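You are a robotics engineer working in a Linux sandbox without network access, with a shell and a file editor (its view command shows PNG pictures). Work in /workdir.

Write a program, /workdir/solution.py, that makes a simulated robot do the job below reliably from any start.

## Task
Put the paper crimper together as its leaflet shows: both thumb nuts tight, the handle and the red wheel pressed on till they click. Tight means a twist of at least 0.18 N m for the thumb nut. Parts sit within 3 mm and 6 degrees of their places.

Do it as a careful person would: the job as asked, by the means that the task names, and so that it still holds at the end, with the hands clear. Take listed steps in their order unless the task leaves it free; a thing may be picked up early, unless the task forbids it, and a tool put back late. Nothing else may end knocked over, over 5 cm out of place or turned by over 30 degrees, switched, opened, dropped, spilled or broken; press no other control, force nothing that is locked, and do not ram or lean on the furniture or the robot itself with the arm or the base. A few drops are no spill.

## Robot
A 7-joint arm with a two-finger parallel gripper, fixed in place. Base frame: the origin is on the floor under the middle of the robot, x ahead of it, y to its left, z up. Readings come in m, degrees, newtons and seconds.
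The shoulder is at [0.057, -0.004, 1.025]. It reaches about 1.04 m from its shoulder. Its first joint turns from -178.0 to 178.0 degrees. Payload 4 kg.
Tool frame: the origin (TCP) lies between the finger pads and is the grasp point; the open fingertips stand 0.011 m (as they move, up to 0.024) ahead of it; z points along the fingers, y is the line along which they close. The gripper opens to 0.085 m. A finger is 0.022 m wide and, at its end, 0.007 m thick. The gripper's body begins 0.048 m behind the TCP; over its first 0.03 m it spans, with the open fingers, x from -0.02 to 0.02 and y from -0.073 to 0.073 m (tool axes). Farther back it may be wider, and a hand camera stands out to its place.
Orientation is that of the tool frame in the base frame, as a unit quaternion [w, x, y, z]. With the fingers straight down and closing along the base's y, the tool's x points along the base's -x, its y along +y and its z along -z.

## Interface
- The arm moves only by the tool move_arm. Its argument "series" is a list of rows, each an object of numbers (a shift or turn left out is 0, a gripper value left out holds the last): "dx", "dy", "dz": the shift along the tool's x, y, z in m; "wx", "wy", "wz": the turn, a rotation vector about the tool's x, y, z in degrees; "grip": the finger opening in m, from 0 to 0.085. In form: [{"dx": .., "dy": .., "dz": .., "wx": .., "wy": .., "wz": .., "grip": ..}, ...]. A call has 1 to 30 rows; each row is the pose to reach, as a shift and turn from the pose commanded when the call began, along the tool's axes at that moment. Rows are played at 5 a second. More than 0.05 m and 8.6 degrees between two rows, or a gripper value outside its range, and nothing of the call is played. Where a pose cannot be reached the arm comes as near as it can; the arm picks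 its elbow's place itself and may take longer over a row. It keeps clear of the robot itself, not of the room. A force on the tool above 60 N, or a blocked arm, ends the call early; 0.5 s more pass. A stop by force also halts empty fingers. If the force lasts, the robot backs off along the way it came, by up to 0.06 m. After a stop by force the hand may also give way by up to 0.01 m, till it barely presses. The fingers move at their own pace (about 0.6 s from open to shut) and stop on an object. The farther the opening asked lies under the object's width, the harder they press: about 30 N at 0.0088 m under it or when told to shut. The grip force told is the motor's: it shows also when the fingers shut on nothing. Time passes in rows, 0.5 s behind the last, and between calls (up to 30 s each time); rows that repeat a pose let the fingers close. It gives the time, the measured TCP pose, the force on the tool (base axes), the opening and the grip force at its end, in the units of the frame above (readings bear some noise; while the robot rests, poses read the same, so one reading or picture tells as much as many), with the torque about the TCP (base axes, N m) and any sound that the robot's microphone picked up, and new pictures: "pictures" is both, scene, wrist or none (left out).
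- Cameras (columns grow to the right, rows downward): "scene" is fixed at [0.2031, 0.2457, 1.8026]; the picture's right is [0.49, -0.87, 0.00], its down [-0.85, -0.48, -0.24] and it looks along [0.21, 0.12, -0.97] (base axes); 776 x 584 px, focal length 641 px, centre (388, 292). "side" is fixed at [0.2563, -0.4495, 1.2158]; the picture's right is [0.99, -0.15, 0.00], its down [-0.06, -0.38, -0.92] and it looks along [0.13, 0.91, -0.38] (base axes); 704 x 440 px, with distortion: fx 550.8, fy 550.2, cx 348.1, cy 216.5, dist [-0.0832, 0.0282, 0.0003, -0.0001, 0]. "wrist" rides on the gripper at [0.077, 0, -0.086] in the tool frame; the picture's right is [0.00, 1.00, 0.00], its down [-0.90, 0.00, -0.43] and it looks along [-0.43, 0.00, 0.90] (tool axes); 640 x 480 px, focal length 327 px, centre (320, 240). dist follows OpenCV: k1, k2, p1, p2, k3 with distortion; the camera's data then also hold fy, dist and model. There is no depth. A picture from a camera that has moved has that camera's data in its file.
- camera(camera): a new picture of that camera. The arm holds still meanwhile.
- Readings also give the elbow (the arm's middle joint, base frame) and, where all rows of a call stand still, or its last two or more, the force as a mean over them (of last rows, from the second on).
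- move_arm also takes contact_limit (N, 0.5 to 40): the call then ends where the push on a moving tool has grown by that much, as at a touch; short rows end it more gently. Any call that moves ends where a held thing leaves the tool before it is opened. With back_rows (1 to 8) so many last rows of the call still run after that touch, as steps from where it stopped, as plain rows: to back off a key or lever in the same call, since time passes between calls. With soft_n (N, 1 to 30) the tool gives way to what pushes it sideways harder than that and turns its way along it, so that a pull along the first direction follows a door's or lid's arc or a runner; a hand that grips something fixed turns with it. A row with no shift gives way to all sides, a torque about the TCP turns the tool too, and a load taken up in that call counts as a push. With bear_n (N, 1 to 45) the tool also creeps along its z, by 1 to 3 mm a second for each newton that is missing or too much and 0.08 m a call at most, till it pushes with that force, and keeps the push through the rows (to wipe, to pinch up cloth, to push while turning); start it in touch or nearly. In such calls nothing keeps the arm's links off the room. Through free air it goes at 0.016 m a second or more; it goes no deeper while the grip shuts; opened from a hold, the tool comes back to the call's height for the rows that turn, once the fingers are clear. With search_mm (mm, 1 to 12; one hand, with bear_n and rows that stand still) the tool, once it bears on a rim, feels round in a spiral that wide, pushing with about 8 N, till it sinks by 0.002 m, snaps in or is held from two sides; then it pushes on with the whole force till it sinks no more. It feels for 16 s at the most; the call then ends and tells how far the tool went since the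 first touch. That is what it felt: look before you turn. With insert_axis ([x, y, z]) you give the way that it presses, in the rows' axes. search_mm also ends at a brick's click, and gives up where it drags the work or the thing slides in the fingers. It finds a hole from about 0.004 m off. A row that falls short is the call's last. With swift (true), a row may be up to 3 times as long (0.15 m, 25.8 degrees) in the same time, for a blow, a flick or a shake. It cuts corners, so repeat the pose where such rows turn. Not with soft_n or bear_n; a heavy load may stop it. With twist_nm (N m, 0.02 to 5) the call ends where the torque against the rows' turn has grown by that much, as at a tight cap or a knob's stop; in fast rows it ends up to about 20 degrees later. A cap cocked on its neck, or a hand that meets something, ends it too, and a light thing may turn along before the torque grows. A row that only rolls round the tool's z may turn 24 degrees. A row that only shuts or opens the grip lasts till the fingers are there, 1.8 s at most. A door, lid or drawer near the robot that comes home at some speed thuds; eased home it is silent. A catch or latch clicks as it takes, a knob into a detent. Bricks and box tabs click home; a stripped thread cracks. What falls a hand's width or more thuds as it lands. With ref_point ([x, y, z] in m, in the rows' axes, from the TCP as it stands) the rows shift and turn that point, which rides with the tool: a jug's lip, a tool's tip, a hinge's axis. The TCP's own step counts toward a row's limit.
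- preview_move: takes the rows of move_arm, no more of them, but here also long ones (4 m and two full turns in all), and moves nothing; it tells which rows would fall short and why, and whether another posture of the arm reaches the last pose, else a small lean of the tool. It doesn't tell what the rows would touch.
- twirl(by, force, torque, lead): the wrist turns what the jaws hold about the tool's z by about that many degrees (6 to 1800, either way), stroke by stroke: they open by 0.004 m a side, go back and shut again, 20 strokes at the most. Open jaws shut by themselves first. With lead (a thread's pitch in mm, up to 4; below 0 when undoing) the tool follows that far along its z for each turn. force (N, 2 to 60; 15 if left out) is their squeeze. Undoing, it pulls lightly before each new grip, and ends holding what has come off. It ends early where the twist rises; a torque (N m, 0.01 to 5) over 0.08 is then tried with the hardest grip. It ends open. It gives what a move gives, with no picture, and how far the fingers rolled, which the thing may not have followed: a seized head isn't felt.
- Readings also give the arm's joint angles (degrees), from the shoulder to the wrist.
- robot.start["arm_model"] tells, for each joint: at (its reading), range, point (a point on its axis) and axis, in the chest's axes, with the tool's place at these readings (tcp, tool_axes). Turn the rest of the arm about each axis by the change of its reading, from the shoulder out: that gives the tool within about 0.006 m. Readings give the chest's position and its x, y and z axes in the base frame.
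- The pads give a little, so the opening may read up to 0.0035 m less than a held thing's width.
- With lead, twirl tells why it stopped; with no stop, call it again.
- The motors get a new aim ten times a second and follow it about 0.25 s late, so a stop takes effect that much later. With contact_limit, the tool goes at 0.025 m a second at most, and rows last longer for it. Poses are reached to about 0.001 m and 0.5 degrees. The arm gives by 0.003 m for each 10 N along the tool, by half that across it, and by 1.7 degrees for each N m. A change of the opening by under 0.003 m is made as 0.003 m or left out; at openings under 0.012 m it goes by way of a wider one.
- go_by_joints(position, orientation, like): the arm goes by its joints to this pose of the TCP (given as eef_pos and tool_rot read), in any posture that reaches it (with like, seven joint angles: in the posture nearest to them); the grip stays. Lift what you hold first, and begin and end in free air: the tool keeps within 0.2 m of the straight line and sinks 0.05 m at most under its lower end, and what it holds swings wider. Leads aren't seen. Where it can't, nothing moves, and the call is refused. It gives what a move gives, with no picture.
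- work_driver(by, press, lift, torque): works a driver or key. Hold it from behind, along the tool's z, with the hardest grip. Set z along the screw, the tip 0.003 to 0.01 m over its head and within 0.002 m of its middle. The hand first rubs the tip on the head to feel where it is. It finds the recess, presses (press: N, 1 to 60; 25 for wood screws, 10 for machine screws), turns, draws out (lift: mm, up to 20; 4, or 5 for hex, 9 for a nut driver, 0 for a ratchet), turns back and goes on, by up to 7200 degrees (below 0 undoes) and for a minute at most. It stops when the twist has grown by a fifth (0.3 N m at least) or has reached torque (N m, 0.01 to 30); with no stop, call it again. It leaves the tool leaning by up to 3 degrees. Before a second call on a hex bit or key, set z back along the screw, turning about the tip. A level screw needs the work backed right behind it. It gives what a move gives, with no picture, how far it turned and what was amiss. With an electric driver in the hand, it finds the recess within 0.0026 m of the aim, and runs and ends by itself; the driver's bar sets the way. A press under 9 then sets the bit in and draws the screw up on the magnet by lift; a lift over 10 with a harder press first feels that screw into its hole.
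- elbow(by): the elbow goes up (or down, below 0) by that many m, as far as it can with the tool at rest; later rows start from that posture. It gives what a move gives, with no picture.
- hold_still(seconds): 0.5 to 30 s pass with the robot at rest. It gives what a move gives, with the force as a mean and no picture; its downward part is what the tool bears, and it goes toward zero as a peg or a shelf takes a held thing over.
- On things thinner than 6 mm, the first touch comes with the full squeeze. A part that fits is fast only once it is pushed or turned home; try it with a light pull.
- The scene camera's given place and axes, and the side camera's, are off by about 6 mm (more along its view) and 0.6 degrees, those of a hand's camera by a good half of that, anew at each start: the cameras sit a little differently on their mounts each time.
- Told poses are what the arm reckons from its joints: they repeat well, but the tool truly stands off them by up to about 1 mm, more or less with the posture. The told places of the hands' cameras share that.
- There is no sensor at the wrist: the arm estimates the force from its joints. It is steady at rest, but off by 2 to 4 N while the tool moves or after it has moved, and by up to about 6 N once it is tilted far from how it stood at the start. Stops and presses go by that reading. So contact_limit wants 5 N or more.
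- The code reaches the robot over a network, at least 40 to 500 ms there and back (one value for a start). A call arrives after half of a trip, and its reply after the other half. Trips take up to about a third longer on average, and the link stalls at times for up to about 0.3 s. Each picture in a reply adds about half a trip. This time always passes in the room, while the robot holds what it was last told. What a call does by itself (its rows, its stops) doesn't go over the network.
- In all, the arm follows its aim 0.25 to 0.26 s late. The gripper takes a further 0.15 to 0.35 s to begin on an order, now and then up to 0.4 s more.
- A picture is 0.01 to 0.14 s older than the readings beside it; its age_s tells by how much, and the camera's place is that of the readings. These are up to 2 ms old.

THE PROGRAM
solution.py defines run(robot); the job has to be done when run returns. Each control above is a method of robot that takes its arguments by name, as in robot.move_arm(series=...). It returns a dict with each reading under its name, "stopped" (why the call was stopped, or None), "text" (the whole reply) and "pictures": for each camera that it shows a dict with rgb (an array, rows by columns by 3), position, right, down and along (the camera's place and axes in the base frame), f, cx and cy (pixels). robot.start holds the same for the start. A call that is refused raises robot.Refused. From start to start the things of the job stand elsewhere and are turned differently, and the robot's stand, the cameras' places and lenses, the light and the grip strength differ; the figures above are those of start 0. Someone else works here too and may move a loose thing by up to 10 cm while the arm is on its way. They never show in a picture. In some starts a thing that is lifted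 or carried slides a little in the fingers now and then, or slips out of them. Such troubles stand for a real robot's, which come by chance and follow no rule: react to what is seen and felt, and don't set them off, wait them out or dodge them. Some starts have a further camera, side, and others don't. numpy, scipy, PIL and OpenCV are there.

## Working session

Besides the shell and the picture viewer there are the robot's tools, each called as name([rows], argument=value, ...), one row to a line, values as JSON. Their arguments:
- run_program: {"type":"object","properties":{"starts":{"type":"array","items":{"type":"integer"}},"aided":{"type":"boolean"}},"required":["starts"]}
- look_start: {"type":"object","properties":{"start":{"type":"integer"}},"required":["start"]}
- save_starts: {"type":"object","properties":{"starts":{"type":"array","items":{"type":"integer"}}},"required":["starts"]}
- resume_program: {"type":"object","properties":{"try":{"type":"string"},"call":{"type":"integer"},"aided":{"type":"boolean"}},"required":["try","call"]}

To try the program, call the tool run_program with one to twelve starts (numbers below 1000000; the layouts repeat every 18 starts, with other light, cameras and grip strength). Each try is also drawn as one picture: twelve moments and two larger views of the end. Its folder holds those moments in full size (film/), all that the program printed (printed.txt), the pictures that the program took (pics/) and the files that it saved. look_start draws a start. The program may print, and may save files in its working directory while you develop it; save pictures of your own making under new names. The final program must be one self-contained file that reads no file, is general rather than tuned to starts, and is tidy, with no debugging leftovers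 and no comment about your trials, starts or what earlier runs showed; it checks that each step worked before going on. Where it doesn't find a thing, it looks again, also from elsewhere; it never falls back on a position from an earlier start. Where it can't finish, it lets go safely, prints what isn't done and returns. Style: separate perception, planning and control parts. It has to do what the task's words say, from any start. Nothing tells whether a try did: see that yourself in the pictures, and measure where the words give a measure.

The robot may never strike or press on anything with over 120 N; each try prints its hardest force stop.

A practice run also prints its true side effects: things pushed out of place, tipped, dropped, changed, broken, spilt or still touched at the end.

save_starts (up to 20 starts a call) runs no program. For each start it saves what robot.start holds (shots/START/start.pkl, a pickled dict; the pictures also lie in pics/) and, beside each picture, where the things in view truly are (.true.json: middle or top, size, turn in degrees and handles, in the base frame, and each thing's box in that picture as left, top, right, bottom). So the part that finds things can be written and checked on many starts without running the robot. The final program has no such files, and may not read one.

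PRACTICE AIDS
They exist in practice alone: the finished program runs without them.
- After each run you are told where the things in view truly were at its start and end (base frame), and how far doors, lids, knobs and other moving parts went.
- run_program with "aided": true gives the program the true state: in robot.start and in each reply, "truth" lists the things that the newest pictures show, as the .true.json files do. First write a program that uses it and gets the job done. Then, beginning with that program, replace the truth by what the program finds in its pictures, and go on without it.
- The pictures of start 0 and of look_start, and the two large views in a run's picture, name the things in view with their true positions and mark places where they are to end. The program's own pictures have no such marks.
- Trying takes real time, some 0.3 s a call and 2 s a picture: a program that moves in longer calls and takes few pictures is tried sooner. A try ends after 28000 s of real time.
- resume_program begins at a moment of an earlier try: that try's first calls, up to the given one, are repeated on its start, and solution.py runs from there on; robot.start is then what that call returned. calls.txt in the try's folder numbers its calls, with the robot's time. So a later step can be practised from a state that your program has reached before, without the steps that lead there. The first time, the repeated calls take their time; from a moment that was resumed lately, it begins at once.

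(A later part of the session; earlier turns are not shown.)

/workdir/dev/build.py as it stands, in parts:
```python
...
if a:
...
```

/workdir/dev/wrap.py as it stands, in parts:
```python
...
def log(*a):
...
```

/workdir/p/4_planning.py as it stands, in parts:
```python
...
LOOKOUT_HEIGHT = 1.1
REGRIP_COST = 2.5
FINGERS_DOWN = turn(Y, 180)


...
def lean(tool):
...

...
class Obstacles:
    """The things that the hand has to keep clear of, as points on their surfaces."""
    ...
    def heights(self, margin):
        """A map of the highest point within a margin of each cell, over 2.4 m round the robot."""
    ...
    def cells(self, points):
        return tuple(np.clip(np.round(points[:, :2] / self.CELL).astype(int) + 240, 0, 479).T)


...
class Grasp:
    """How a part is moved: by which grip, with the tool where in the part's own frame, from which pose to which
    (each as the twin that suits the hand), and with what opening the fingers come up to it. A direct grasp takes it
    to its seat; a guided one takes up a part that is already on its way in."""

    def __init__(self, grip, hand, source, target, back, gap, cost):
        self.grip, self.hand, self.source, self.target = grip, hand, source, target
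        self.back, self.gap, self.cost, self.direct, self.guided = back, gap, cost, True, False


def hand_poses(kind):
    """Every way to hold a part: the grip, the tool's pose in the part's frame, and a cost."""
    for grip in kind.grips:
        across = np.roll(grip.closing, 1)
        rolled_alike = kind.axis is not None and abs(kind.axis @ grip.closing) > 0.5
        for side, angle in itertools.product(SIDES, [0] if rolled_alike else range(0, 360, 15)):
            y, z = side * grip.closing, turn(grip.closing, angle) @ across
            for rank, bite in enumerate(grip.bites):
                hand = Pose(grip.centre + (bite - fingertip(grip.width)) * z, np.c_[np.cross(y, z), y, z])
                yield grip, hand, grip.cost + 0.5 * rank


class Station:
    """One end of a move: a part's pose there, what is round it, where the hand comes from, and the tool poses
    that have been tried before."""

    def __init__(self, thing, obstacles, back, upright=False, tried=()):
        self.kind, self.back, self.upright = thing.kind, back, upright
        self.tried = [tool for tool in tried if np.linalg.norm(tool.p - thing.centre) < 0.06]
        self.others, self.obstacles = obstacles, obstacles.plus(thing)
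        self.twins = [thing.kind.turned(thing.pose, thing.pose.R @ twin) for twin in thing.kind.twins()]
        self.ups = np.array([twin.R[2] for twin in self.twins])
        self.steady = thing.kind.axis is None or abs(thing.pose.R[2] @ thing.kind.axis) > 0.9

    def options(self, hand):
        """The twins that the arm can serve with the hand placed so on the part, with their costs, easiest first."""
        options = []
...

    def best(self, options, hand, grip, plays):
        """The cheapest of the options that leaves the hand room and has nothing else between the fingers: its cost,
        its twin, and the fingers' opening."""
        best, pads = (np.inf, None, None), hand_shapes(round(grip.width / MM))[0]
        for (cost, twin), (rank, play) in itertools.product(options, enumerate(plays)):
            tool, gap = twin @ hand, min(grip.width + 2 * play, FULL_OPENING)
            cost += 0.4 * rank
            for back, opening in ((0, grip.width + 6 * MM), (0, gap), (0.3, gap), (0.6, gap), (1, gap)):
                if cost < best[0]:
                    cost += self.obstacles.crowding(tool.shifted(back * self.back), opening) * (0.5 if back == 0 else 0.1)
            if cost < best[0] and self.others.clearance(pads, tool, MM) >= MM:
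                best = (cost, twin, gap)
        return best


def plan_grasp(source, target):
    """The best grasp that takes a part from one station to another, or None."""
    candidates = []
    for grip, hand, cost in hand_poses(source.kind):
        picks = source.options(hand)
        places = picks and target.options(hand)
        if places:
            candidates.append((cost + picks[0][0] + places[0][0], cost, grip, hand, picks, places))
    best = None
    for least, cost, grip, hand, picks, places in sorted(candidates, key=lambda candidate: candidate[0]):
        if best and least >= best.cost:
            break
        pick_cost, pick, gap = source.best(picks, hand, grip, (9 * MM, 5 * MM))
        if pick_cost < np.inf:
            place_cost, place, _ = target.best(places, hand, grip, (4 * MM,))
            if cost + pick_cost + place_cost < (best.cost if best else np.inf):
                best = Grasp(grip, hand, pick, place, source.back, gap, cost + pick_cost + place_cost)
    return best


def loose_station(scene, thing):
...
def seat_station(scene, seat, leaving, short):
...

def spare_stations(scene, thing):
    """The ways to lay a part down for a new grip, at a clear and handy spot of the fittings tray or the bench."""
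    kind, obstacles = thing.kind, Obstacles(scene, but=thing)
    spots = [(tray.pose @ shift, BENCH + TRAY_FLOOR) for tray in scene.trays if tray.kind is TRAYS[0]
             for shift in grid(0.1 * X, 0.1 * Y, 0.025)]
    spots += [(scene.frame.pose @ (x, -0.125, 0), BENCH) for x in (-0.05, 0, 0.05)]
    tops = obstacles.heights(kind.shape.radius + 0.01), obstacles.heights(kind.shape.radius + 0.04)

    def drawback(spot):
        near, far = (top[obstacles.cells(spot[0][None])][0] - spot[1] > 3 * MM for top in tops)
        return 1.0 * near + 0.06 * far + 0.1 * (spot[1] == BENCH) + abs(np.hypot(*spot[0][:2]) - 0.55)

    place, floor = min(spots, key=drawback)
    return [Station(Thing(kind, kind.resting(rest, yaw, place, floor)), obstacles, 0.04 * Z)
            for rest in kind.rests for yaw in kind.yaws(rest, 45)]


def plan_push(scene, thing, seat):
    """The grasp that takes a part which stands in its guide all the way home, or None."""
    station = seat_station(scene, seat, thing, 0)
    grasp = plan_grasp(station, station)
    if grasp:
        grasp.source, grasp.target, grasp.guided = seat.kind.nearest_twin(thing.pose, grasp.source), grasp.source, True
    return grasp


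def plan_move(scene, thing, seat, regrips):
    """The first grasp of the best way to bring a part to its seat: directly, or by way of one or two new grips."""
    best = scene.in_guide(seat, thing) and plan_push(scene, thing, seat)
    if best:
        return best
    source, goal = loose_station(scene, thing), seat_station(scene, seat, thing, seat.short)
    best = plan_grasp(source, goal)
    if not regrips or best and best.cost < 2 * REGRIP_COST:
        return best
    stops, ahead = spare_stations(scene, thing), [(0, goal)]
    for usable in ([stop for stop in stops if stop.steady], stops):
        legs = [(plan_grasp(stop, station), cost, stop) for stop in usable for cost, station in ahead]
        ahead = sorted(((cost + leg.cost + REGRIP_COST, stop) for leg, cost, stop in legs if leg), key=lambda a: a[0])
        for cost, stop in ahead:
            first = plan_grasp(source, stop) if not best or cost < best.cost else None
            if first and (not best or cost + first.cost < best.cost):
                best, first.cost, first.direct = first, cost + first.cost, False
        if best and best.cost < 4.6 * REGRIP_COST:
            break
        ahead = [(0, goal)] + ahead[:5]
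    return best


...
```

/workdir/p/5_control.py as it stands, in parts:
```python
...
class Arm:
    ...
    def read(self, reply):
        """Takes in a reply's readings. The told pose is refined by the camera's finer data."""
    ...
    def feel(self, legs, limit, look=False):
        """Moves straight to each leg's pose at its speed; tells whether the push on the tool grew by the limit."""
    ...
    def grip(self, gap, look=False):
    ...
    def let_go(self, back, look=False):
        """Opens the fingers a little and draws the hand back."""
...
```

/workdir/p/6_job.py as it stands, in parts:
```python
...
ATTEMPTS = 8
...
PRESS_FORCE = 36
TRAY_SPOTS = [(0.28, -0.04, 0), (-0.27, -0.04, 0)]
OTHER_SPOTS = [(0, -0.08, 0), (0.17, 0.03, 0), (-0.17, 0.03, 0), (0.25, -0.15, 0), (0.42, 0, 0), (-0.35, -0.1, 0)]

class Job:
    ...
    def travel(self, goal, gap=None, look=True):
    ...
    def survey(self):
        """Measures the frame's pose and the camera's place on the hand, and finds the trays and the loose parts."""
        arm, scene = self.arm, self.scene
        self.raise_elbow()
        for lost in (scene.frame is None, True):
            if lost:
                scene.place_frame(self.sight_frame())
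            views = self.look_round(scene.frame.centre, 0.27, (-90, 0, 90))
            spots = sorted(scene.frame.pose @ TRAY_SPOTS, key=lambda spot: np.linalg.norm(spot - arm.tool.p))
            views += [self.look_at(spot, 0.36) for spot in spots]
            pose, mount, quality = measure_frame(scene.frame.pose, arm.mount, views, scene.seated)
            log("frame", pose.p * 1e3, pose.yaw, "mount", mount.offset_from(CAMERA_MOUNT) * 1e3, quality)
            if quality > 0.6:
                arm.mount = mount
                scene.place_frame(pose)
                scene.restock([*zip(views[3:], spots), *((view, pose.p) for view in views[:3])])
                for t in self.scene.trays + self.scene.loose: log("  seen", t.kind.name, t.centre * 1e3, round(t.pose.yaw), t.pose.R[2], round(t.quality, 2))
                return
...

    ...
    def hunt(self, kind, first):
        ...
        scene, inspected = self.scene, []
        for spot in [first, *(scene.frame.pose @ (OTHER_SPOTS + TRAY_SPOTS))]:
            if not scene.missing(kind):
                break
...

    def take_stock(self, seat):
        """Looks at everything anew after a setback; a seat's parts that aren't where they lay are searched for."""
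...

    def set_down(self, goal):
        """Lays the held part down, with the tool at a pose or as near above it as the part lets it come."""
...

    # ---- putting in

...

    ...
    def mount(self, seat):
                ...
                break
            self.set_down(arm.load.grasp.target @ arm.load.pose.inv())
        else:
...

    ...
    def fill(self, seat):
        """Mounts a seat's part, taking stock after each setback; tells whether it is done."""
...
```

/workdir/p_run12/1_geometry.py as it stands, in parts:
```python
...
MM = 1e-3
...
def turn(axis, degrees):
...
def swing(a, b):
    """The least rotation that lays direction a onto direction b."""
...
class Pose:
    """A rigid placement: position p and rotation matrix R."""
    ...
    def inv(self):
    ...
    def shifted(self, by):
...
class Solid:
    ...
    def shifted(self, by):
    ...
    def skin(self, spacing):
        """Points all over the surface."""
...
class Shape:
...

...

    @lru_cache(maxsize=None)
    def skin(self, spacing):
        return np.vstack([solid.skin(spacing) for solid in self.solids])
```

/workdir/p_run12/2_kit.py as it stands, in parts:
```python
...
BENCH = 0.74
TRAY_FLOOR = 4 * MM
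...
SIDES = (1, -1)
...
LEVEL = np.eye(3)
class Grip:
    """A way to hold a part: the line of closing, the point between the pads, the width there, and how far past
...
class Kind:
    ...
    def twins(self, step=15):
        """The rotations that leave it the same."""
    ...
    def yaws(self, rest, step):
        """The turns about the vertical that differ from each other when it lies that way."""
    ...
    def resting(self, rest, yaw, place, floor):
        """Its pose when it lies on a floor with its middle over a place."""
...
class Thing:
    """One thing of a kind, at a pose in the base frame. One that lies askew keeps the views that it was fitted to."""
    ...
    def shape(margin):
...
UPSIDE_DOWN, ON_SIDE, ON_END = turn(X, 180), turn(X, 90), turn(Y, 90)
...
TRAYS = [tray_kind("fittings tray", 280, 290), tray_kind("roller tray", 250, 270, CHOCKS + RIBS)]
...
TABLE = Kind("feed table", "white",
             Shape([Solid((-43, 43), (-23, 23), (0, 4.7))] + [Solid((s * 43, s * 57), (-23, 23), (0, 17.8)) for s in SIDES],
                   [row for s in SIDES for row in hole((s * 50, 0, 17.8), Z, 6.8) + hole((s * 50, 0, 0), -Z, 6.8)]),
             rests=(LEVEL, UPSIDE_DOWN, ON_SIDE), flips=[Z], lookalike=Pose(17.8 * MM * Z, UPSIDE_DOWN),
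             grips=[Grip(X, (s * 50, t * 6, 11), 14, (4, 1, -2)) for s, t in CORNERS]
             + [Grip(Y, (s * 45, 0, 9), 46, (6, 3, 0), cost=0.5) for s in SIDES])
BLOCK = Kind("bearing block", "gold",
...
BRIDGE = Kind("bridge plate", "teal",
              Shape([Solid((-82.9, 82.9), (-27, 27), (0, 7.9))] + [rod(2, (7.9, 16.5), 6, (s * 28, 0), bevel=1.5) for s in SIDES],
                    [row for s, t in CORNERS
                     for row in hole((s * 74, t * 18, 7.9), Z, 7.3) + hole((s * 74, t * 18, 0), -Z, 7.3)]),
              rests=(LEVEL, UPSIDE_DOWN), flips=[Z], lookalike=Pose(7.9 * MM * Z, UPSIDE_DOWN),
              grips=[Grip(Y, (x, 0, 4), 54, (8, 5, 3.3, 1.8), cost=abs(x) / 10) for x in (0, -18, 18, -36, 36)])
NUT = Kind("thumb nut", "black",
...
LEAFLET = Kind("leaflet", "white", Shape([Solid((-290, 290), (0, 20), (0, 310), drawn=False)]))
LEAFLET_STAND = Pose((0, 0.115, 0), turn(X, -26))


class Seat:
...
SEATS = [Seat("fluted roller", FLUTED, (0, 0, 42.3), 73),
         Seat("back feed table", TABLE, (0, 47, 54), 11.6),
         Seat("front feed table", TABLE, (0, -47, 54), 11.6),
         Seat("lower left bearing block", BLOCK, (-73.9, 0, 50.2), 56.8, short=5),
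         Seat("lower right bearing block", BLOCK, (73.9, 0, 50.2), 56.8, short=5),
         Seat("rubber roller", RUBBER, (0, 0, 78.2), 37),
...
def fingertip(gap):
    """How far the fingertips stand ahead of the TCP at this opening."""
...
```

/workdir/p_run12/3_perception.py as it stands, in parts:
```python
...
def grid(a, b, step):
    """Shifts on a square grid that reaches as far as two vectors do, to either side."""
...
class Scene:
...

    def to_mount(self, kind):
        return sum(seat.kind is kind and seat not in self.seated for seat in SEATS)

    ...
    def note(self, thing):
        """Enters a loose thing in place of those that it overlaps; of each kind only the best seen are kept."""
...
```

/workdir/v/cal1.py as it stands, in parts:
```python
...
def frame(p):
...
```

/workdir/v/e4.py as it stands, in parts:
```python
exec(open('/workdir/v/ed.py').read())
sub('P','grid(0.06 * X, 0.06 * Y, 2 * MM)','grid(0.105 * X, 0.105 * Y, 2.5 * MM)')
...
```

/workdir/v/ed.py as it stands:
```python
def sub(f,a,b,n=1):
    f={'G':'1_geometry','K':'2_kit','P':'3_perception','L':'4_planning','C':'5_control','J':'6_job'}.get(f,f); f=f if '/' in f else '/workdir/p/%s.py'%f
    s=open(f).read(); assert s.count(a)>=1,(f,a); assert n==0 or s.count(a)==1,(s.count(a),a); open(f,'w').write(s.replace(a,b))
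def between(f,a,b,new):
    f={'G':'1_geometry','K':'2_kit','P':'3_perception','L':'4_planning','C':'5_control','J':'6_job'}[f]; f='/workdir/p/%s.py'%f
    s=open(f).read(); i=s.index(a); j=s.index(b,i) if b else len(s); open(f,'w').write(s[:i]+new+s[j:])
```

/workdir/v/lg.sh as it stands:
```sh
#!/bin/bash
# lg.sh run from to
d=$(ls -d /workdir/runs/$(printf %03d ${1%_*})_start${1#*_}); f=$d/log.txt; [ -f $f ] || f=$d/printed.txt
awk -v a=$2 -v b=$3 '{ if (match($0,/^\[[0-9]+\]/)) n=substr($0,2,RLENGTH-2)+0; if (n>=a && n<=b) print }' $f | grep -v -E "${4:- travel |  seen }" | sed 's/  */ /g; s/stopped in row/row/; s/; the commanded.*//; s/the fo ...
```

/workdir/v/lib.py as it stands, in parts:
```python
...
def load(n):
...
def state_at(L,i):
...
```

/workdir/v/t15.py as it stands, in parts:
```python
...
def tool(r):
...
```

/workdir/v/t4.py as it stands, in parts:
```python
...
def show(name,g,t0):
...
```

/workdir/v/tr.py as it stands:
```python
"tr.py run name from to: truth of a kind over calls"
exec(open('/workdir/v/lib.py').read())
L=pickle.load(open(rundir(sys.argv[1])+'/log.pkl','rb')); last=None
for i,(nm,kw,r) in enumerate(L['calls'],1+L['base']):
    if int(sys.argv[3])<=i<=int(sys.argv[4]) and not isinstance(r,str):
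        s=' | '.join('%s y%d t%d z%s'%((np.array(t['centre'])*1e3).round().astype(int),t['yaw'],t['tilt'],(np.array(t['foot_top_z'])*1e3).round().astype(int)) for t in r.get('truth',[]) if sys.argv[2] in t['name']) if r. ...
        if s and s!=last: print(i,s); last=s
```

```bash
cd /workdir; cat > /tmp/e.py <<'E'
exec(open('/workdir/v/ed.py').read())
sub('K','''             + [Grip(Y, (s * 45, 0, 9), 46, (6, 3, 0), cost=0.5) for s in SIDES])''',
'''             + [Grip(Y, (s * x, 0, z), 46, (6, 3, 0), cost) for s in SIDES for x, z, cost in ((45, 9, 0.5), (49, 3, 1.5))])''')
sub('K','for x in (0, -18, 18, -36, 36)])','for x in (0, -18, 18, -36, 36, -60, 60)])')
sub('L','''    to its seat; a guided one takes up a part that is already on its way in."""
''','''    to its seat; a guided one takes up a part that is already on its way in; a propped one ends with the part stood
    on one end, from where it is to be lowered onto its face."""
''')
sub('L','''        self.back, self.gap, self.cost, self.direct, self.guided = back, gap, cost, True, False
''','''        self.back, self.gap, self.cost = back, gap, cost
        self.direct, self.guided, self.propped = True, False, False
''')
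sub('L','''    that have been tried before."""

    def __init__(self, thing, obstacles, back, upright=False, tried=()):
        self.kind, self.back, self.upright = thing.kind, back, upright
''','''    that have been tried before. A part that is propped up there is then laid over to another station."""

    def __init__(self, thing, obstacles, back, upright=False, tried=(), then=None):
        self.kind, self.back, self.upright, self.then = thing.kind, back, upright, then or self
''')
between('L','def spare_stations','def plan_push','''def spare_poses(scene, kind, obstacles, rests):
    """For each way that a part may lie, its pose at a clear and handy spot of a tray or of the bench between them."""
    shifts = grid(0.1 * X, 0.1 * Y, 0.02)
    between = Pose(np.mean([tray.pose.p for tray in scene.trays or [scene.frame]], axis=0), scene.frame.pose.R)
    spots = [np.r_[place[:2], BENCH + floor] for pose, floor in [(t.pose, TRAY_FLOOR) for t in scene.trays] + [(between, 0)]
             for place in pose @ shifts]
    tops = [obstacles.heights(margin) for margin in (0.005, 0.02, 0.045)]

    def drawback(spot, body):
        touching, near, far = (top[obstacles.cells(body + spot)].max() > spot[2] + 3 * MM for top in tops)
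        return np.inf if touching else 1.0 * near + 0.06 * far + 0.1 * (spot[2] == BENCH) + abs(np.hypot(*spot[:2]) - 0.55)

    for rest, yaw in [(rest, yaw) for rest in rests for yaw in kind.yaws(rest, 45)]:
        lying = kind.resting(rest, yaw, np.zeros(3), 0)
        cost = partial(drawback, body=lying @ kind.shape.skin(0.008))
        spot = min(spots, key=cost)
        if cost(spot) < np.inf:
            yield lying.shifted(spot)


def spare_stations(scene, thing):
    """The ways to lay a part down for a new grip. A plate that lies on its back is turned over by way of one end."""
    kind, obstacles = thing.kind, Obstacles(scene, but=thing)
    overturned = kind in (TABLE, BRIDGE) and thing.pose.R[2, 2] < -0.5
    stations = []
    for pose in spare_poses(scene, kind, obstacles, kind.rests[:2] if overturned else kind.rests):
        flat = Station(Thing(kind, pose), obstacles, 0.04 * Z)
        if overturned and pose.R[2, 2] > 0:
            for side in SIDES:
                end = Pose(side * kind.shape.corners[:, 0].max() * X)
                propped = pose @ end @ Pose(R=turn(Y, side * PROP_ANGLE)) @ end.inv()
                stations.append(Station(Thing(kind, propped), obstacles, 0.04 * Z, then=flat))
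        else:
            stations.append(flat)
    return stations


def laying_over(tool, part, grip):
    """The tool poses that lower a propped part nearly onto its face. The hand comes upright on the way, and the part
    swings between the pads."""
    hinge, held = part @ (-np.sign(part.R[2, 0]) * 2 * 0 * X), part @ grip.centre
    return []


''')
between('L','def laying_over','def plan_push','''def laying_over(tool, load):
    """The tool poses that lower a load, propped on one end, nearly onto its face. The hand comes upright on the
    way, while the load swings between the pads."""
    part = tool @ load.pose
    foot = min(part @ load.kind.shape.corners, key=lambda corner: corner[2])
    pivot = part @ load.grasp.grip.centre
    lowering, righting = (Rotation.from_matrix(swing(a, b)) for a, b in ((part.R[:, 2], Z), (tool.R[:, 2], -Z)))
    return [Pose(foot + (lowering ** share).apply(pivot - foot) + (righting ** share).apply(tool.p - pivot),
                 (righting ** share).as_matrix() @ tool.R) for share in np.linspace(0.1, 0.9, 9)]


''')
sub('L','REGRIP_COST = 2.5\n','REGRIP_COST = 2.5\nPROP_ANGLE = 60\n')
sub('L','legs = [(plan_grasp(stop, station)','legs = [(plan_grasp(stop.then, station)')
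sub('L','best, first.cost, first.direct = first, cost + first.cost, False','best, first.cost, first.direct, first.propped = first, cost + first.cost, False, stop.then is not stop')
sub('L','ahead[:5]','ahead[:8]')
E
python3 /tmp/e.py; python3 -c "import scipy; print(scipy.__version__)"
cat > v/t25.py <<'E'
exec(open('/workdir/v/t4.py').read().split("if __name__")[0])
def chain(sc,th,seat):
    for n in range(5):
        t0=time.time(); g=plan_move(sc,th,seat,True)
        if g is None: print('%-26s NONE'%seat.name, th.centre, '%.1fs'%(time.time()-t0)); return
        show(seat.name+(' P' if g.propped else ''),g,t0); print('      to',(g.target@th.kind.shape.centre)*1e3,g.target.R[2],round(g.target.yaw))
        if g.direct: return
        th.pose=g.target
        if g.propped:
            R=swing(g.target.R[:,2],Z)@g.target.R; c=g.target@th.kind.shape.corners; foot=c[c[:,2].argmin()]; S=swing(g.target.R[:,2],Z)
            th.pose=Pose(foot+S@(g.target.p-foot),R)
if __name__=='__main__':
    L=load('12_224')
    d,a=state_at(L,43); sc=d['scene']
    th=Thing(TABLE,TABLE.resting(UPSIDE_DOWN,122.3,np.array([.288,.4465,0]),BENCH)); sc.loose=[t for t in sc.loose if t.kind is not TABLE]+[th]
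    chain(sc,th,SEATS[2])
E
python3 v/t25.py
```

```text
1.16.1
front feed table P         >> cost 14.6 w46 bite -0 gap 64 pick lean60 q[106 -73  63 166] place lean60 q[113  76  63  19] 73.9s
      to [341.5  410.55 793.81] [-0.87  0.    0.5 ] 0
front feed table              cost 0.5 w14 bite 4 gap 32 pick lean 0 q[95  0 40 36] place lean 0 q[ 83   0  53 -41] 0.3s
      to [189.82 566.65 802.9 ] [0. 0. 1.] -57
```

```bash
cd /workdir; cat > /tmp/e.py <<'E'
exec(open('/workdir/v/ed.py').read())
sub('L','''a propped one ends with the part stood
    on one end, from where it is to be lowered onto its face."""''','''one that props the part on its end
    also tells the flat pose that it is then lowered to."""''')
sub('L','self.direct, self.guided, self.propped = True, False, False','self.direct, self.guided, self.flat = True, False, None')
sub('L','''best, first.cost, first.direct, first.propped = first, cost + first.cost, False, stop.then is not stop''',
'''best, first.cost, first.direct = first, cost + first.cost, False
                first.flat = None if stop.then is stop else stop.then.twins[0]''')
between('J','    def set_down','    # ---- putting in','''    def set_down(self, goal, flat=None):
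        """Lays the held part down, with the tool at a pose or as near above it as the part lets it come. A part that
        is propped on its end there is then lowered to a flat pose."""
        arm, load = self.arm, self.arm.load
        self.travel(goal.shifted(0.03 * Z), look=False)
        arm.feel([(goal.shifted(-1.5 * MM * Z), 0.015)], 8)
        if flat:
            log("propped", arm.tool.p * 1e3, arm.force)
            arm.feel([(pose, 0.025) for pose in laying_over(arm.tool, load)], 25, look=True)
            log("laid", arm.tool.p * 1e3, arm.force, lean(arm.tool))
        self.scene.note(Thing(load.kind, flat or arm.tool @ load.pose))
        arm.let_go(0.05 * Z)

''')
sub('J','self.set_down(arm.load.grasp.target @ arm.load.pose.inv())','self.set_down(arm.load.grasp.target @ arm.load.pose.inv(), arm.load.grasp.flat)')
E
python3 /tmp/e.py; sed -i 's/g.propped/g.flat/g' v/t25.py
cat > dev/e_one.py <<'E'
def _ENTRY(job):
    seat = SEATS[len(job.scene.seated)]
    job.take_stock(seat)
    print(job.fill(seat))
E
python3 dev/build.py 12_224 43 dev/e_one.py
```

```text
resume /workdir/runs/012_start224 43 front feed table setback 43
```

resume_program(try="012_start224", call=43, aided=true)

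```text
start 224: the program ran to its end; ended at 865 s after 67 calls; force stops 0; side effects: none; picture: runs/015_start224/film.png
truly, at the start (base frame, m): fluted roller middle [0.098, 0.699, 0.762], turned -126.0 degrees; rubber roller middle [0.144, 0.753, 0.762], turned -119.0 degrees; bridge plate middle [0.027, 0.635, 0.76], turned -48.0 degrees; feed table middle [0.517, 0.392, 0.753], turned -42.0 degrees; bearing block middle [0.364, 0.274, 0.754], turned 33.0 degrees; bearing block middle [0.29, 0.382, 0.75], turned 140.0 degrees; feed table middle [0.453, 0.345, 0.753], turned -19.0 degrees; bearing block middle [0.426, 0.272, 0.754], turned -42.0 degrees; bearing block middle [0.388, 0.23, 0.754], turned -42.0 degrees; thumb nut middle [0.589, 0.21, 0.752], turned -153.0 degrees; thumb nut middle [0.44, 0.163, 0.752], turned 3.0 degrees; carrying handle middle [0.507, 0.183, 0.751], turned -43.0 degrees; turning wheel middle [0.553, 0.271, 0.757], turned -66.0 degrees; fittings tray middle [0.493, 0.279, 0.746], turned -42.0 degrees
truly, at the end (base frame, m): fluted roller middle [0.235, 0.585, 0.782], turned 33.0 degrees; rubber roller middle [0.115, 0.796, 0.762], turned 39.0 degrees; bridge plate middle [-0.003, 0.677, 0.76], turned -50.0 degrees; feed table middle [0.288, 0.447, 0.749], turned -58.0 degrees; bearing block middle [0.364, 0.274, 0.754], turned 33.0 degrees; bearing block middle [0.29, 0.381, 0.75], turned 138.0 degrees; feed table middle [0.268, 0.618, 0.803], turned -57.0 degrees; bearing block middle [0.426, 0.272, 0.754], turned -42.0 degrees; bearing block middle [0.388, 0.23, 0.754], turned -42.0 degrees; thumb nut middle [0.589, 0.21, 0.752], turned -153.0 degrees; thumb nut middle [0.44, 0.163, 0.752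], turned 3.0 degrees; carrying handle middle [0.507, 0.183, 0.751], turned -43.0 degrees; turning wheel middle [0.553, 0.271, 0.757], turned -66.0 degrees; crimper frame middle [0.23, 0.593, 0.804], turned -57.0 degrees; fittings tray middle [0.493, 0.279, 0.746], turned -42.0 degrees; crimper leaflet middle [0.447, 0.725, 0.873], turned -49.0 degrees
front feed table: it can't be gripped
front feed table: it can't be gripped
front feed table: it can't be gripped
front feed table: it can't be gripped
front feed table: it can't be gripped
front feed table: it can't be gripped
front feed table: it can't be gripped
front feed table: it can't be gripped
False
```

```bash
cd /workdir; v/lg.sh 15_224 43 70 'travel' | head -60; tail -c 300 runs/015_start224/solution.py
```

```text
[49] frame [229.36 592.23 739.93] -56.8312 mount [ 3.65 3.95 -3.26 4.69 -3.11 5.73] 0.8466
[49] seen roller tray [ 43.66 734.02 751.64] -51 [-0. 0. 1.] 0.7
[49] seen fittings tray [493.57 279.52 746.16] -43 [0. 0. 1.] 0.6
[49] seen carrying handle [507.63 182.69 751. ] -43 [0. 1. 0.] 1.0
[49] seen turning wheel [553.7 271.11 756.82] 13 [-0. 0. 1.] 0.99
[49] seen bridge plate [ -2.45 676.51 760.26] 130 [ 0. -0. 1.] 0.95
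[49] seen bearing block [388.42 229.44 753.99] 138 [-0. 0. 1.] 0.89
[49] seen bearing block [289.85 380.81 749.99] 138 [ 0. -0. 1.] 0.86
[49] seen bearing block [426.48 271.6 754.05] 138 [-0. 0. 1.] 0.84
[49] seen rubber roller [114.95 794.86 761.94] 129 [ 0. -0. 1.] 0.83
[49] seen feed table [288.96 447.29 748.87] 122 [-0. -0. 1.] 0.8
[49] seen bearing block [363.89 274.22 754.03] 34 [0. 0. 1.] 0.77
[49] inspect [288.96 447.29 748.87] 122.3763
[51] flat [288.03 446.6 748.65] 122.283 [ 0. 0. -1.] 0.9833
[51] ===== front feed table 257.5 [43.7, 40.3, -34.3, 90.8, 25.5, 56.9, -83.1]
[51] SETBACK it can't be gripped [270.34 446.7 870.02]
[51] ===== front feed table setback 257.5 [43.7, 40.3, -34.3, 90.8, 25.5, 56.9, -83.1]
[57] frame [229.24 592.21 740.02] -56.899 mount [ 3.66 3.96 -3.28 4.72 -3.15 5.74] 0.8508
[57] seen roller tray [ 43.41 734.1 751.78] -51 [-0. -0. 1.] 0.7
[57] seen fittings tray [493.64 281.24 746.04] -42 [-0. 0. 1.] 0.69
[57] seen carrying handle [507.66 182.61 751.01] -43 [0. 1. 0.] 1.0
[57] seen turning wheel [553.64 271. 756.84] 10 [-0. 0. 1.] 0.99
[57] seen bridge plate [ -2.68 676.65 760.28] 130 [ 0. -0. 1.] 0.97
[57] seen feed table [288.33 446.8 748.95] 122 [ 0. 0. -1.] 0.93
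[57] seen bearing block [388.27 229.22 754. ] 138 [-0. 0. 1.] 0.91
[57] seen bearing block [289.94 380.66 749.99] 138 [ 0. -0. 1.] 0.88
[57] seen bearing block [426.51 271.7 754.03] 137 [-0. -0. 1.] 0.86
[57] seen rubber roller [114.53 795.22 761.9 ] 129 [ 0. -0. 1.] 0.83
[57] seen bearing block [363.76 274.05 754. ] 33 [-0. 0. 1.] 0.75
[57] seen thumb nut [272.68 551.2 759.89] 0 [-0. 0. 1.] 0.5
[57] inspect [288.33 446.8 748.95] 122.1849
[59] flat [288.11 446.45 748.24] 122.2691 [ 0. 0. -1.] 0.9832
[59] ===== front feed table 341.4 [39.6, 42.5, -42.1, 90.9, 31.7, 59.0, -87.9]
[59] SETBACK it can't be gripped [269.64 445.88 869.95]
[59] ===== front feed table setback 341.4 [39.6, 42.5, -42.1, 90.9, 31.7, 59.0, -87.9]
[65] frame [229.29 592.17 740.1 ] -56.8587 mount [ 3.68 3.96 -3.29 4.7 -3.17 5.72] 0.8218
[65] seen roller tray [ 43.51 733.52 751.85] -51 [ 0. -0. 1.] 0.72
[65] seen fittings tray [493.58 280.59 746.11] -42 [-0. 0. 1.] 0.53
[65] seen turning wheel [554.07 271.27 756.83] 15 [-0. 0. 1.] 0.99
[65] seen bridge plate [ -2.46 676.38 760.27] 130 [ 0. -0. 1.] 0.95
[65] seen bearing block [388.63 229.56 753.99] 138 [-0. 0. 1.] 0.9
[65] seen bearing block [290.1 381.11 750. ] 138 [ 0. -0. 1.] 0.88
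[65] seen bearing block [426.81 271.9 754.05] 137 [-0. 0. 1.] 0.84
[65] seen rubber roller [114.86 794.71 761.91] 129 [ 0. -0. 1.] 0.82
[65] seen carrying handle [249.56 609.25 757.84] 123 [-0. 0. 1.] 0.79
[65] seen feed table [289.01 447.5 748.94] 122 [ 0. -0. 1.] 0.78
[65] seen bearing block [363.97 274.44 754.01] 34 [-0. 0. 1.] 0.73
[65] inspect [289.01 447.5 748.94] 122.3516
[67] flat [288.07 446.54 748.28] 122.2951 [ 0. 0. -1.] 0.9644
[67] ===== front feed table 428.7 [35.1, 46.5, -51.8, 90.5, 39.5, 62.8, -94.0]
[67] SETBACK it can't be gripped [270.29 446.84 869.68]
[67] ===== front feed table setback 428.7 [35.1, 46.5, -51.8, 90.5, 39.5, 62.8, -94.0]
), (('raw', 'bias'), ('arr', [-0.0007337638641183863, -0.0007735783978107258, -5.707063044946281e-05])), (('raw', 'fastened'), ('raw', False)), (('raw', 'load'), ('raw', None))])])
_BASE = 43
def _ENTRY(job):
    seat = SEATS[len(job.scene.seated)]
    job.take_stock(seat)
    print(job.fill(seat))
```

```bash
cd /workdir; cat > v/t26.py <<'E'
exec(open('/workdir/v/t25.py').read().split("if __name__=='__main__':\n    L")[0])
L=load('15_224')
d,a=state_at(L,51); sc=d['scene']
th=Thing(TABLE,TABLE.resting(UPSIDE_DOWN,122.3,np.array([.288,.4465,0]),BENCH)); sc.loose=[t for t in sc.loose if t.kind is not TABLE]+[th]
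seat=SEATS[2]
src=loose_station(sc,th); goal=seat_station(sc,seat,th,0); stops=spare_stations(sc,th)
c=lambda g: g and round(g.cost,1)
for s in stops:
    p=s.twins[0]; t=time.time()
    print((p@TABLE.shape.centre)*1e3,p.R[2],round(p.yaw),c(plan_grasp(src,s)),c(plan_grasp(s.then,goal)),[c(plan_grasp(s,e)) for e in stops[:8]] if s.then is s else '',round(time.time()-t,1))
E
python3 v/t26.py
```

```text
[499.22 334.89 797.81] [-0.87  0.    0.5 ] 0 None 0.6  0.8
[426.8  334.89 797.81] [0.87 0.   0.5 ] 0 None 0.6  0.7
[502.17 375.2  797.81] [-0.87  0.    0.5 ] 45 None 0.5  0.4
[450.96 323.99 797.81] [0.87 0.   0.5 ] 45 None 0.5  0.4
[228.68 421.31 793.81] [-0.87  0.    0.5 ] 90 None 0.9  0.8
[228.68 348.9  793.81] [0.87 0.   0.5 ] 90 None 0.9  0.8
[423.85 345.79 797.81] [-0.87  0.    0.5 ] 135 None 0.5  0.6
[475.06 294.58 797.81] [0.87 0.   0.5 ] 135 None 0.5  0.6
[463.01 334.89 752.9 ] [ 0.  0. -1.] 0 4.1 None [None, None, None, None, None, None, None, None] 2.0
[476.57 349.6  752.9 ] [ 0.  0. -1.] 45 None None [None, None, None, None, None, None, None, None] 1.8
[228.68 385.1  748.9 ] [ 0.  0. -1.] 90 None None [None, None, None, None, None, None, None, None] 2.3
[449.46 320.18 752.9 ] [ 0.  0. -1.] 135 4.5 None [None, None, None, None, None, None, None, None] 3.1
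```

```bash
cd /workdir; cat > /tmp/e.py <<'E'
exec(open('/workdir/v/ed.py').read())
sub('L','PROP_ANGLE = 60','PROP_ANGLE = 75')
between('L','def hand_poses','class Station','''@lru_cache(maxsize=None)
def hand_poses(kind):
    """Every way to hold a part: the grip, the tool's pose in the part's frame, and a cost."""
    ways = []
    for grip in kind.grips:
        across = np.roll(grip.closing, 1)
        rolled_alike = kind.axis is not None and abs(kind.axis @ grip.closing) > 0.5
        for side, angle in itertools.product(SIDES, [0] if rolled_alike else range(0, 360, 15)):
            y, z = side * grip.closing, turn(grip.closing, angle) @ across
            for rank, bite in enumerate(grip.bites):
                hand = Pose(grip.centre + (bite - fingertip(grip.width)) * z, np.c_[np.cross(y, z), y, z])
                ways.append((grip, hand, grip.cost + 0.5 * rank))
    return ways


''')
sub('L','''abs(thing.pose.R[2] @ thing.kind.axis) > 0.9
''','''abs(thing.pose.R[2] @ thing.kind.axis) > 0.9
        self.options, self.best = lru_cache(None)(self.options), lru_cache(None)(self.best)
''')
sub('L','def best(self, options, hand, grip, plays)','def best(self, hand, grip, plays)')
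sub('L','itertools.product(options, enumerate(plays))','itertools.product(self.options(hand), enumerate(plays))')
sub('L','cost, grip, hand, picks, places))','cost, grip, hand))')
sub('L','for least, cost, grip, hand, picks, places in','for least, cost, grip, hand in')
sub('L','source.best(picks, hand','source.best(hand')
sub('L','target.best(places, hand','target.best(hand')
between('L','def spare_poses','def spare_stations','''def spare_poses(scene, kind, obstacles, rests, count):
    """For each way that a part may lie, its poses at a count of clear and handy spots on and between the trays."""
    between = Pose(np.mean([tray.pose.p for tray in scene.trays or [scene.frame]], axis=0), scene.frame.pose.R)
    areas = [(tray.pose, BENCH + TRAY_FLOOR) for tray in scene.trays] + [(between, BENCH)]
    spots = np.array([(x, y, floor) for pose, floor in areas for x, y, _ in pose @ grid(0.1 * X, 0.1 * Y, 0.02)])
    tops = [obstacles.heights(margin) for margin in (0.005, 0.02, 0.045)]
    for rest, yaw in [(rest, yaw) for rest in rests for yaw in kind.yaws(rest, 45)]:
        lying = kind.resting(rest, yaw, np.zeros(3), 0)
        cells = obstacles.cells(spots + (lying @ kind.shape.skin(0.008))[:, None])
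        touching, near, far = (top[cells].max(0) > spots[:, 2] + 3 * MM for top in tops)
        costs = 1.0 * near + 0.06 * far + 0.1 * (spots[:, 2] == BENCH) + np.abs(np.hypot(*spots.T[:2]) - 0.55)
        costs[touching] = np.inf
        for _ in range(count):
            if costs.min() < np.inf:
                spot = spots[costs.argmin()]
                costs[np.linalg.norm(spots - spot, axis=1) < 0.07] = np.inf
                yield lying.shifted(spot)


''')
sub('L','''        return tuple(np.clip(np.round(points[:, :2] / self.CELL).astype(int) + 240, 0, 479).T)''',
'''        return tuple(np.clip(np.round(points[..., axis] / self.CELL).astype(int) + 240, 0, 479) for axis in (0, 1))''')
between('L','def spare_stations','def laying_over','''def spare_stations(scene, thing):
    """The ways to lay a part down for a new grip. A plate that lies on its back is turned over by way of one end."""
    kind, obstacles = thing.kind, Obstacles(scene, but=thing)

    def stations(rests, count):
        return [Station(Thing(kind, pose), obstacles, 0.04 * Z) for pose in spare_poses(scene, kind, obstacles, rests, count)]

    def propped(flat, side):
        end = Pose(side * kind.shape.corners[:, 0].max() * X)
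        pose = flat.twins[0] @ end @ Pose(R=turn(Y, side * PROP_ANGLE)) @ end.inv()
        return Station(Thing(kind, pose), obstacles, 0.04 * Z, then=flat)

    if kind in (TABLE, BRIDGE) and thing.pose.R[2, 2] < -0.5:
        return stations([UPSIDE_DOWN], 4) + [propped(flat, side) for flat in stations([LEVEL], 1) for side in SIDES]
    return stations(kind.rests, 1)


''')
sub('P','''    def to_mount(self''','''    def tray_spots(self):
        """Where to look for the trays: where they have been seen, or else beside the frame."""
        seen = [tray.pose.p for tray in self.trays if tray.quality > 0.4]
        return seen if len(seen) == len(TRAYS) else self.frame.pose @ TRAY_SPOTS

    def to_mount(self''')
sub('J','TRAY_SPOTS = [(0.28, -0.04, 0), (-0.27, -0.04, 0)]\n','')
sub('K','LEAFLET_STAND = Pose((0, 0.115, 0), turn(X, -26))\n','LEAFLET_STAND = Pose((0, 0.115, 0), turn(X, -26))\nTRAY_SPOTS = [(0.28, -0.04, 0), (-0.27, -0.04, 0)]\n')
sub('J','spots = sorted(scene.frame.pose @ TRAY_SPOTS,','spots = sorted(scene.tray_spots(),')
sub('J','[first, *(scene.frame.pose @ (OTHER_SPOTS + TRAY_SPOTS))]','[first, *(scene.frame.pose @ OTHER_SPOTS), *scene.tray_spots()]')
E
python3 /tmp/e.py; cat >> v/t26.py <<'E'
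chain(sc,th,seat)
E
sed -i 's/for e in stops\[:8\]/for e in stops[-8:]/' v/t26.py; python3 v/t26.py
```

```text
[463.01 334.89 752.9 ] [ 0.  0. -1.] 0 4.1 None [None, None, None, None, None, None, None, None] 1.2
[340.07 434.02 748.9 ] [ 0.  0. -1.] 0 4.0 None [None, None, None, None, None, None, None, None] 0.8
[267.96 434.67 748.9 ] [ 0.  0. -1.] 0 None None [np.float64(11.0), None, None, None, None, None, np.float64(9.3), np.float64(9.3)] 1.6
[195.85 435.33 748.9 ] [ 0.  0. -1.] 0 4.0 None [np.float64(10.0), None, None, None, None, None, np.float64(8.5), np.float64(8.4)] 1.0
[476.57 349.6  752.9 ] [ 0.  0. -1.] 45 None None [None, None, None, None, None, None, None, None] 0.1
[301.44 456.56 748.9 ] [ 0.  0. -1.] 45 None None [None, None, None, None, None, None, None, None] 0.1
[373.55 455.9  748.9 ] [ 0.  0. -1.] 45 None None [None, None, None, None, None, None, None, None] 0.1
[234.48 412.79 748.9 ] [ 0.  0. -1.] 45 None None [None, None, None, None, None, None, None, None] 0.2
[228.68 385.1  748.9 ] [ 0.  0. -1.] 90 None None [None, None, None, None, None, None, None, None] 0.3
[478.87 293.07 752.9 ] [ 0.  0. -1.] 90 4.1 None [np.float64(11.0), None, None, None, None, None, np.float64(8.9), np.float64(8.8)] 0.5
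[340.07 434.02 748.9 ] [ 0.  0. -1.] 90 6.2 None [None, None, None, None, None, None, None, None] 0.3
[449.46 320.18 752.9 ] [ 0.  0. -1.] 135 4.5 None [np.float64(10.2), None, None, None, None, None, np.float64(8.1), np.float64(8.0)] 0.8
[340.07 434.02 748.9 ] [ 0.  0. -1.] 135 4.0 None [np.float64(10.0), None, None, None, None, None, np.float64(8.1), np.float64(8.0)] 0.9
[546.64 366.6  752.9 ] [ 0.  0. -1.] 135 4.7 None [None, None, None, None, None, None, None, None] 0.7
[605.47 312.39 752.9 ] [ 0.  0. -1.] 135 4.7 None [None, None, None, None, None, None, None, None] 0.5
[513.86 334.89 801.36] [-0.97  0.    0.26] 0 None 0.6  0.6
[412.17 334.89 801.36] [0.97 0.   0.26] 0 None 0.6  0.0
[512.52 385.55 801.36] [-0.97  0.    0.26] 45 None 0.5  0.1
[440.61 313.64 801.36] [0.97 0.   0.26] 45 None 0.5  0.0
[228.68 435.95 797.36] [-0.97  0.    0.26] 90 None 0.9  0.4
[228.68 334.26 797.36] [0.97 0.   0.26] 90 None 0.9  0.0
[413.5  356.14 801.36] [-0.97  0.    0.26] 135 None 0.5  0.1
[485.41 284.23 801.36] [0.97 0.   0.26] 135 None 0.5  0.0
front feed table           >> cost 17.5 w46 bite -0 gap 64 pick lean30 q[106 -60  33 -54] place lean30 q[ 94 -45  45 -54] 12.3s
      to [340.07 434.02 748.9 ] [ 0.  0. -1.] 135
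front feed table P         >> cost 10.9 w46 bite 6 gap 64 pick lean45 q[ 88 -49  63 144] place lean60 q[86 55 78 35] 3.6s
      to [485.41 284.23 801.36] [0.97 0.   0.26] 135
front feed table              cost 0.5 w14 bite 4 gap 32 pick lean 0 q[94  0 41 11] place lean 0 q[ 83   0  53 -41] 0.3s
      to [190.02 566.52 802.9 ] [0. 0. 1.] -57
```

```bash
cd /workdir; cat > dev/e_one.py <<'E'
def _ENTRY(job):
    global ATTEMPTS; ATTEMPTS = 3
    seat = SEATS[len(job.scene.seated)]
    job.take_stock(seat)
    print(job.fill(seat))
E
python3 dev/build.py 12_224 43 dev/e_one.py
```

```text
resume /workdir/runs/012_start224 43 front feed table setback 43
```

resume_program(try="012_start224", call=43, aided=true)

```text
start 224: the program ran to its end; ended at 430 s after 29 calls; force stops 0; side effects: none; picture: runs/016_start224/film.png
truly, at the start (base frame, m): fluted roller middle [0.098, 0.699, 0.762], turned -126.0 degrees; rubber roller middle [0.144, 0.753, 0.762], turned -119.0 degrees; bridge plate middle [0.027, 0.635, 0.76], turned -48.0 degrees; feed table middle [0.517, 0.392, 0.753], turned -42.0 degrees; bearing block middle [0.364, 0.274, 0.754], turned 33.0 degrees; bearing block middle [0.29, 0.382, 0.75], turned 140.0 degrees; feed table middle [0.453, 0.345, 0.753], turned -19.0 degrees; bearing block middle [0.426, 0.272, 0.754], turned -42.0 degrees; bearing block middle [0.388, 0.23, 0.754], turned -42.0 degrees; thumb nut middle [0.589, 0.21, 0.752], turned -153.0 degrees; thumb nut middle [0.44, 0.163, 0.752], turned 3.0 degrees; carrying handle middle [0.507, 0.183, 0.751], turned -43.0 degrees; turning wheel middle [0.553, 0.271, 0.757], turned -66.0 degrees; fittings tray middle [0.493, 0.279, 0.746], turned -42.0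 degrees
truly, at the end (base frame, m): fluted roller middle [0.235, 0.585, 0.782], turned 33.0 degrees; rubber roller middle [0.115, 0.796, 0.762], turned 39.0 degrees; bridge plate middle [-0.003, 0.677, 0.76], turned -50.0 degrees; feed table middle [0.288, 0.447, 0.749], turned -58.0 degrees; bearing block middle [0.364, 0.274, 0.754], turned 33.0 degrees; bearing block middle [0.29, 0.381, 0.75], turned 138.0 degrees; feed table middle [0.268, 0.618, 0.803], turned -57.0 degrees; bearing block middle [0.426, 0.272, 0.754], turned -42.0 degrees; bearing block middle [0.388, 0.23, 0.754], turned -42.0 degrees; thumb nut middle [0.589, 0.21, 0.752], turned -153.0 degrees; thumb nut middle [0.44, 0.163, 0.752], turned 3.0 degrees; carrying handle middle [0.507, 0.183, 0.751], turned -43.0 degrees; turning wheel middle [0.553, 0.271, 0.757], turned -66.0 degrees; crimper frame middle [0.23, 0.593, 0.804], turned -57.0 degrees; crimper leaflet middle [0.447, 0.725, 0.873], turned -49.0 degrees; fittings tray middle [0.493, 0.279, 0.746], turned -42.0 degrees
front feed table: it can't be gripped
front feed table: it isn't where it was
front feed table: it isn't where it was
False
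```

```bash
cd /workdir; v/lg.sh 16_224 43 170 'travel| seen |load' | head -70; python3 v/tr.py 16_224 "feed table" 0 200
```

```text
[49] frame [229.6 591.95 739.6 ] -56.9421 mount [ 3.65 3.94 -3.25 4.63 -3.14 5.72] 0.8254
[49] inspect [288.44 446.46 748.98] 122.1995
[51] flat [288.08 446.6 748.81] 122.2814 [ 0. 0. -1.] 0.9943
[51] ===== front feed table 259.0 [44.9, 39.5, -32.3, 91.3, 24.1, 56.1, -81.9]
[51] grasp 17.4578 False False lean 30.0774 30.0 0.046
[52] hover feed table [292.23 435.34 763.01] 0.491 0.0128 90.7046 0
[52] SETBACK it can't be gripped [ 269.91 475.54 1010.69]
[52] ===== front feed table setback 275.7 [25.8, 27.8, -35.6, 90.6, -14.2, 54.0, -107.0]
[59] frame [229.56 592.03 739.6 ] -56.9472 mount [ 3.68 3.95 -3.29 4.62 -3.19 5.7 ] 0.8362
[59] inspect [288.31 446.41 748.97] 122.1882
[61] flat [288.17 446.39 748.79] 122.2818 [ 0. 0. -1.] 0.9742
[61] ===== front feed table 340.6 [42.6, 40.7, -36.5, 91.1, 27.2, 57.1, -84.4]
[61] grasp 17.4687 False False lean 30.115 30.0 0.046
[62] SETBACK it isn't where it was [ 271.07 475.66 1010.36]
[62] ===== front feed table setback 357.3 [23.3, 29.1, -40.2, 90.2, -10.6, 53.7, -110.0]
[69] frame [229.56 591.93 739.57] -56.9674 mount [ 3.68 3.94 -3.28 4.59 -3.26 5.69] 0.851
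[69] inspect [288.31 446.17 749.01] 122.1877
[71] flat [288.08 446.37 748.64] 122.2799 [ 0. 0. -1.] 0.9625
[71] ===== front feed table 412.9 [40.4, 41.9, -40.9, 91.1, 31.0, 58.6, -87.5]
[71] grasp 17.4577 False False lean 30.0472 30.0 0.046
[72] SETBACK it isn't where it was [ 271. 474.94 1009.61]
[72] ===== front feed table setback 429.3 [19.2, 31.2, -47.2, 90.4, -5.4, 52.9, -114.4]
[72] end; cpu 104.9964
45 [288 447 749] y-58 t180 z[740 758] | [268 618 803] y-57 t0 z[794 812]
```

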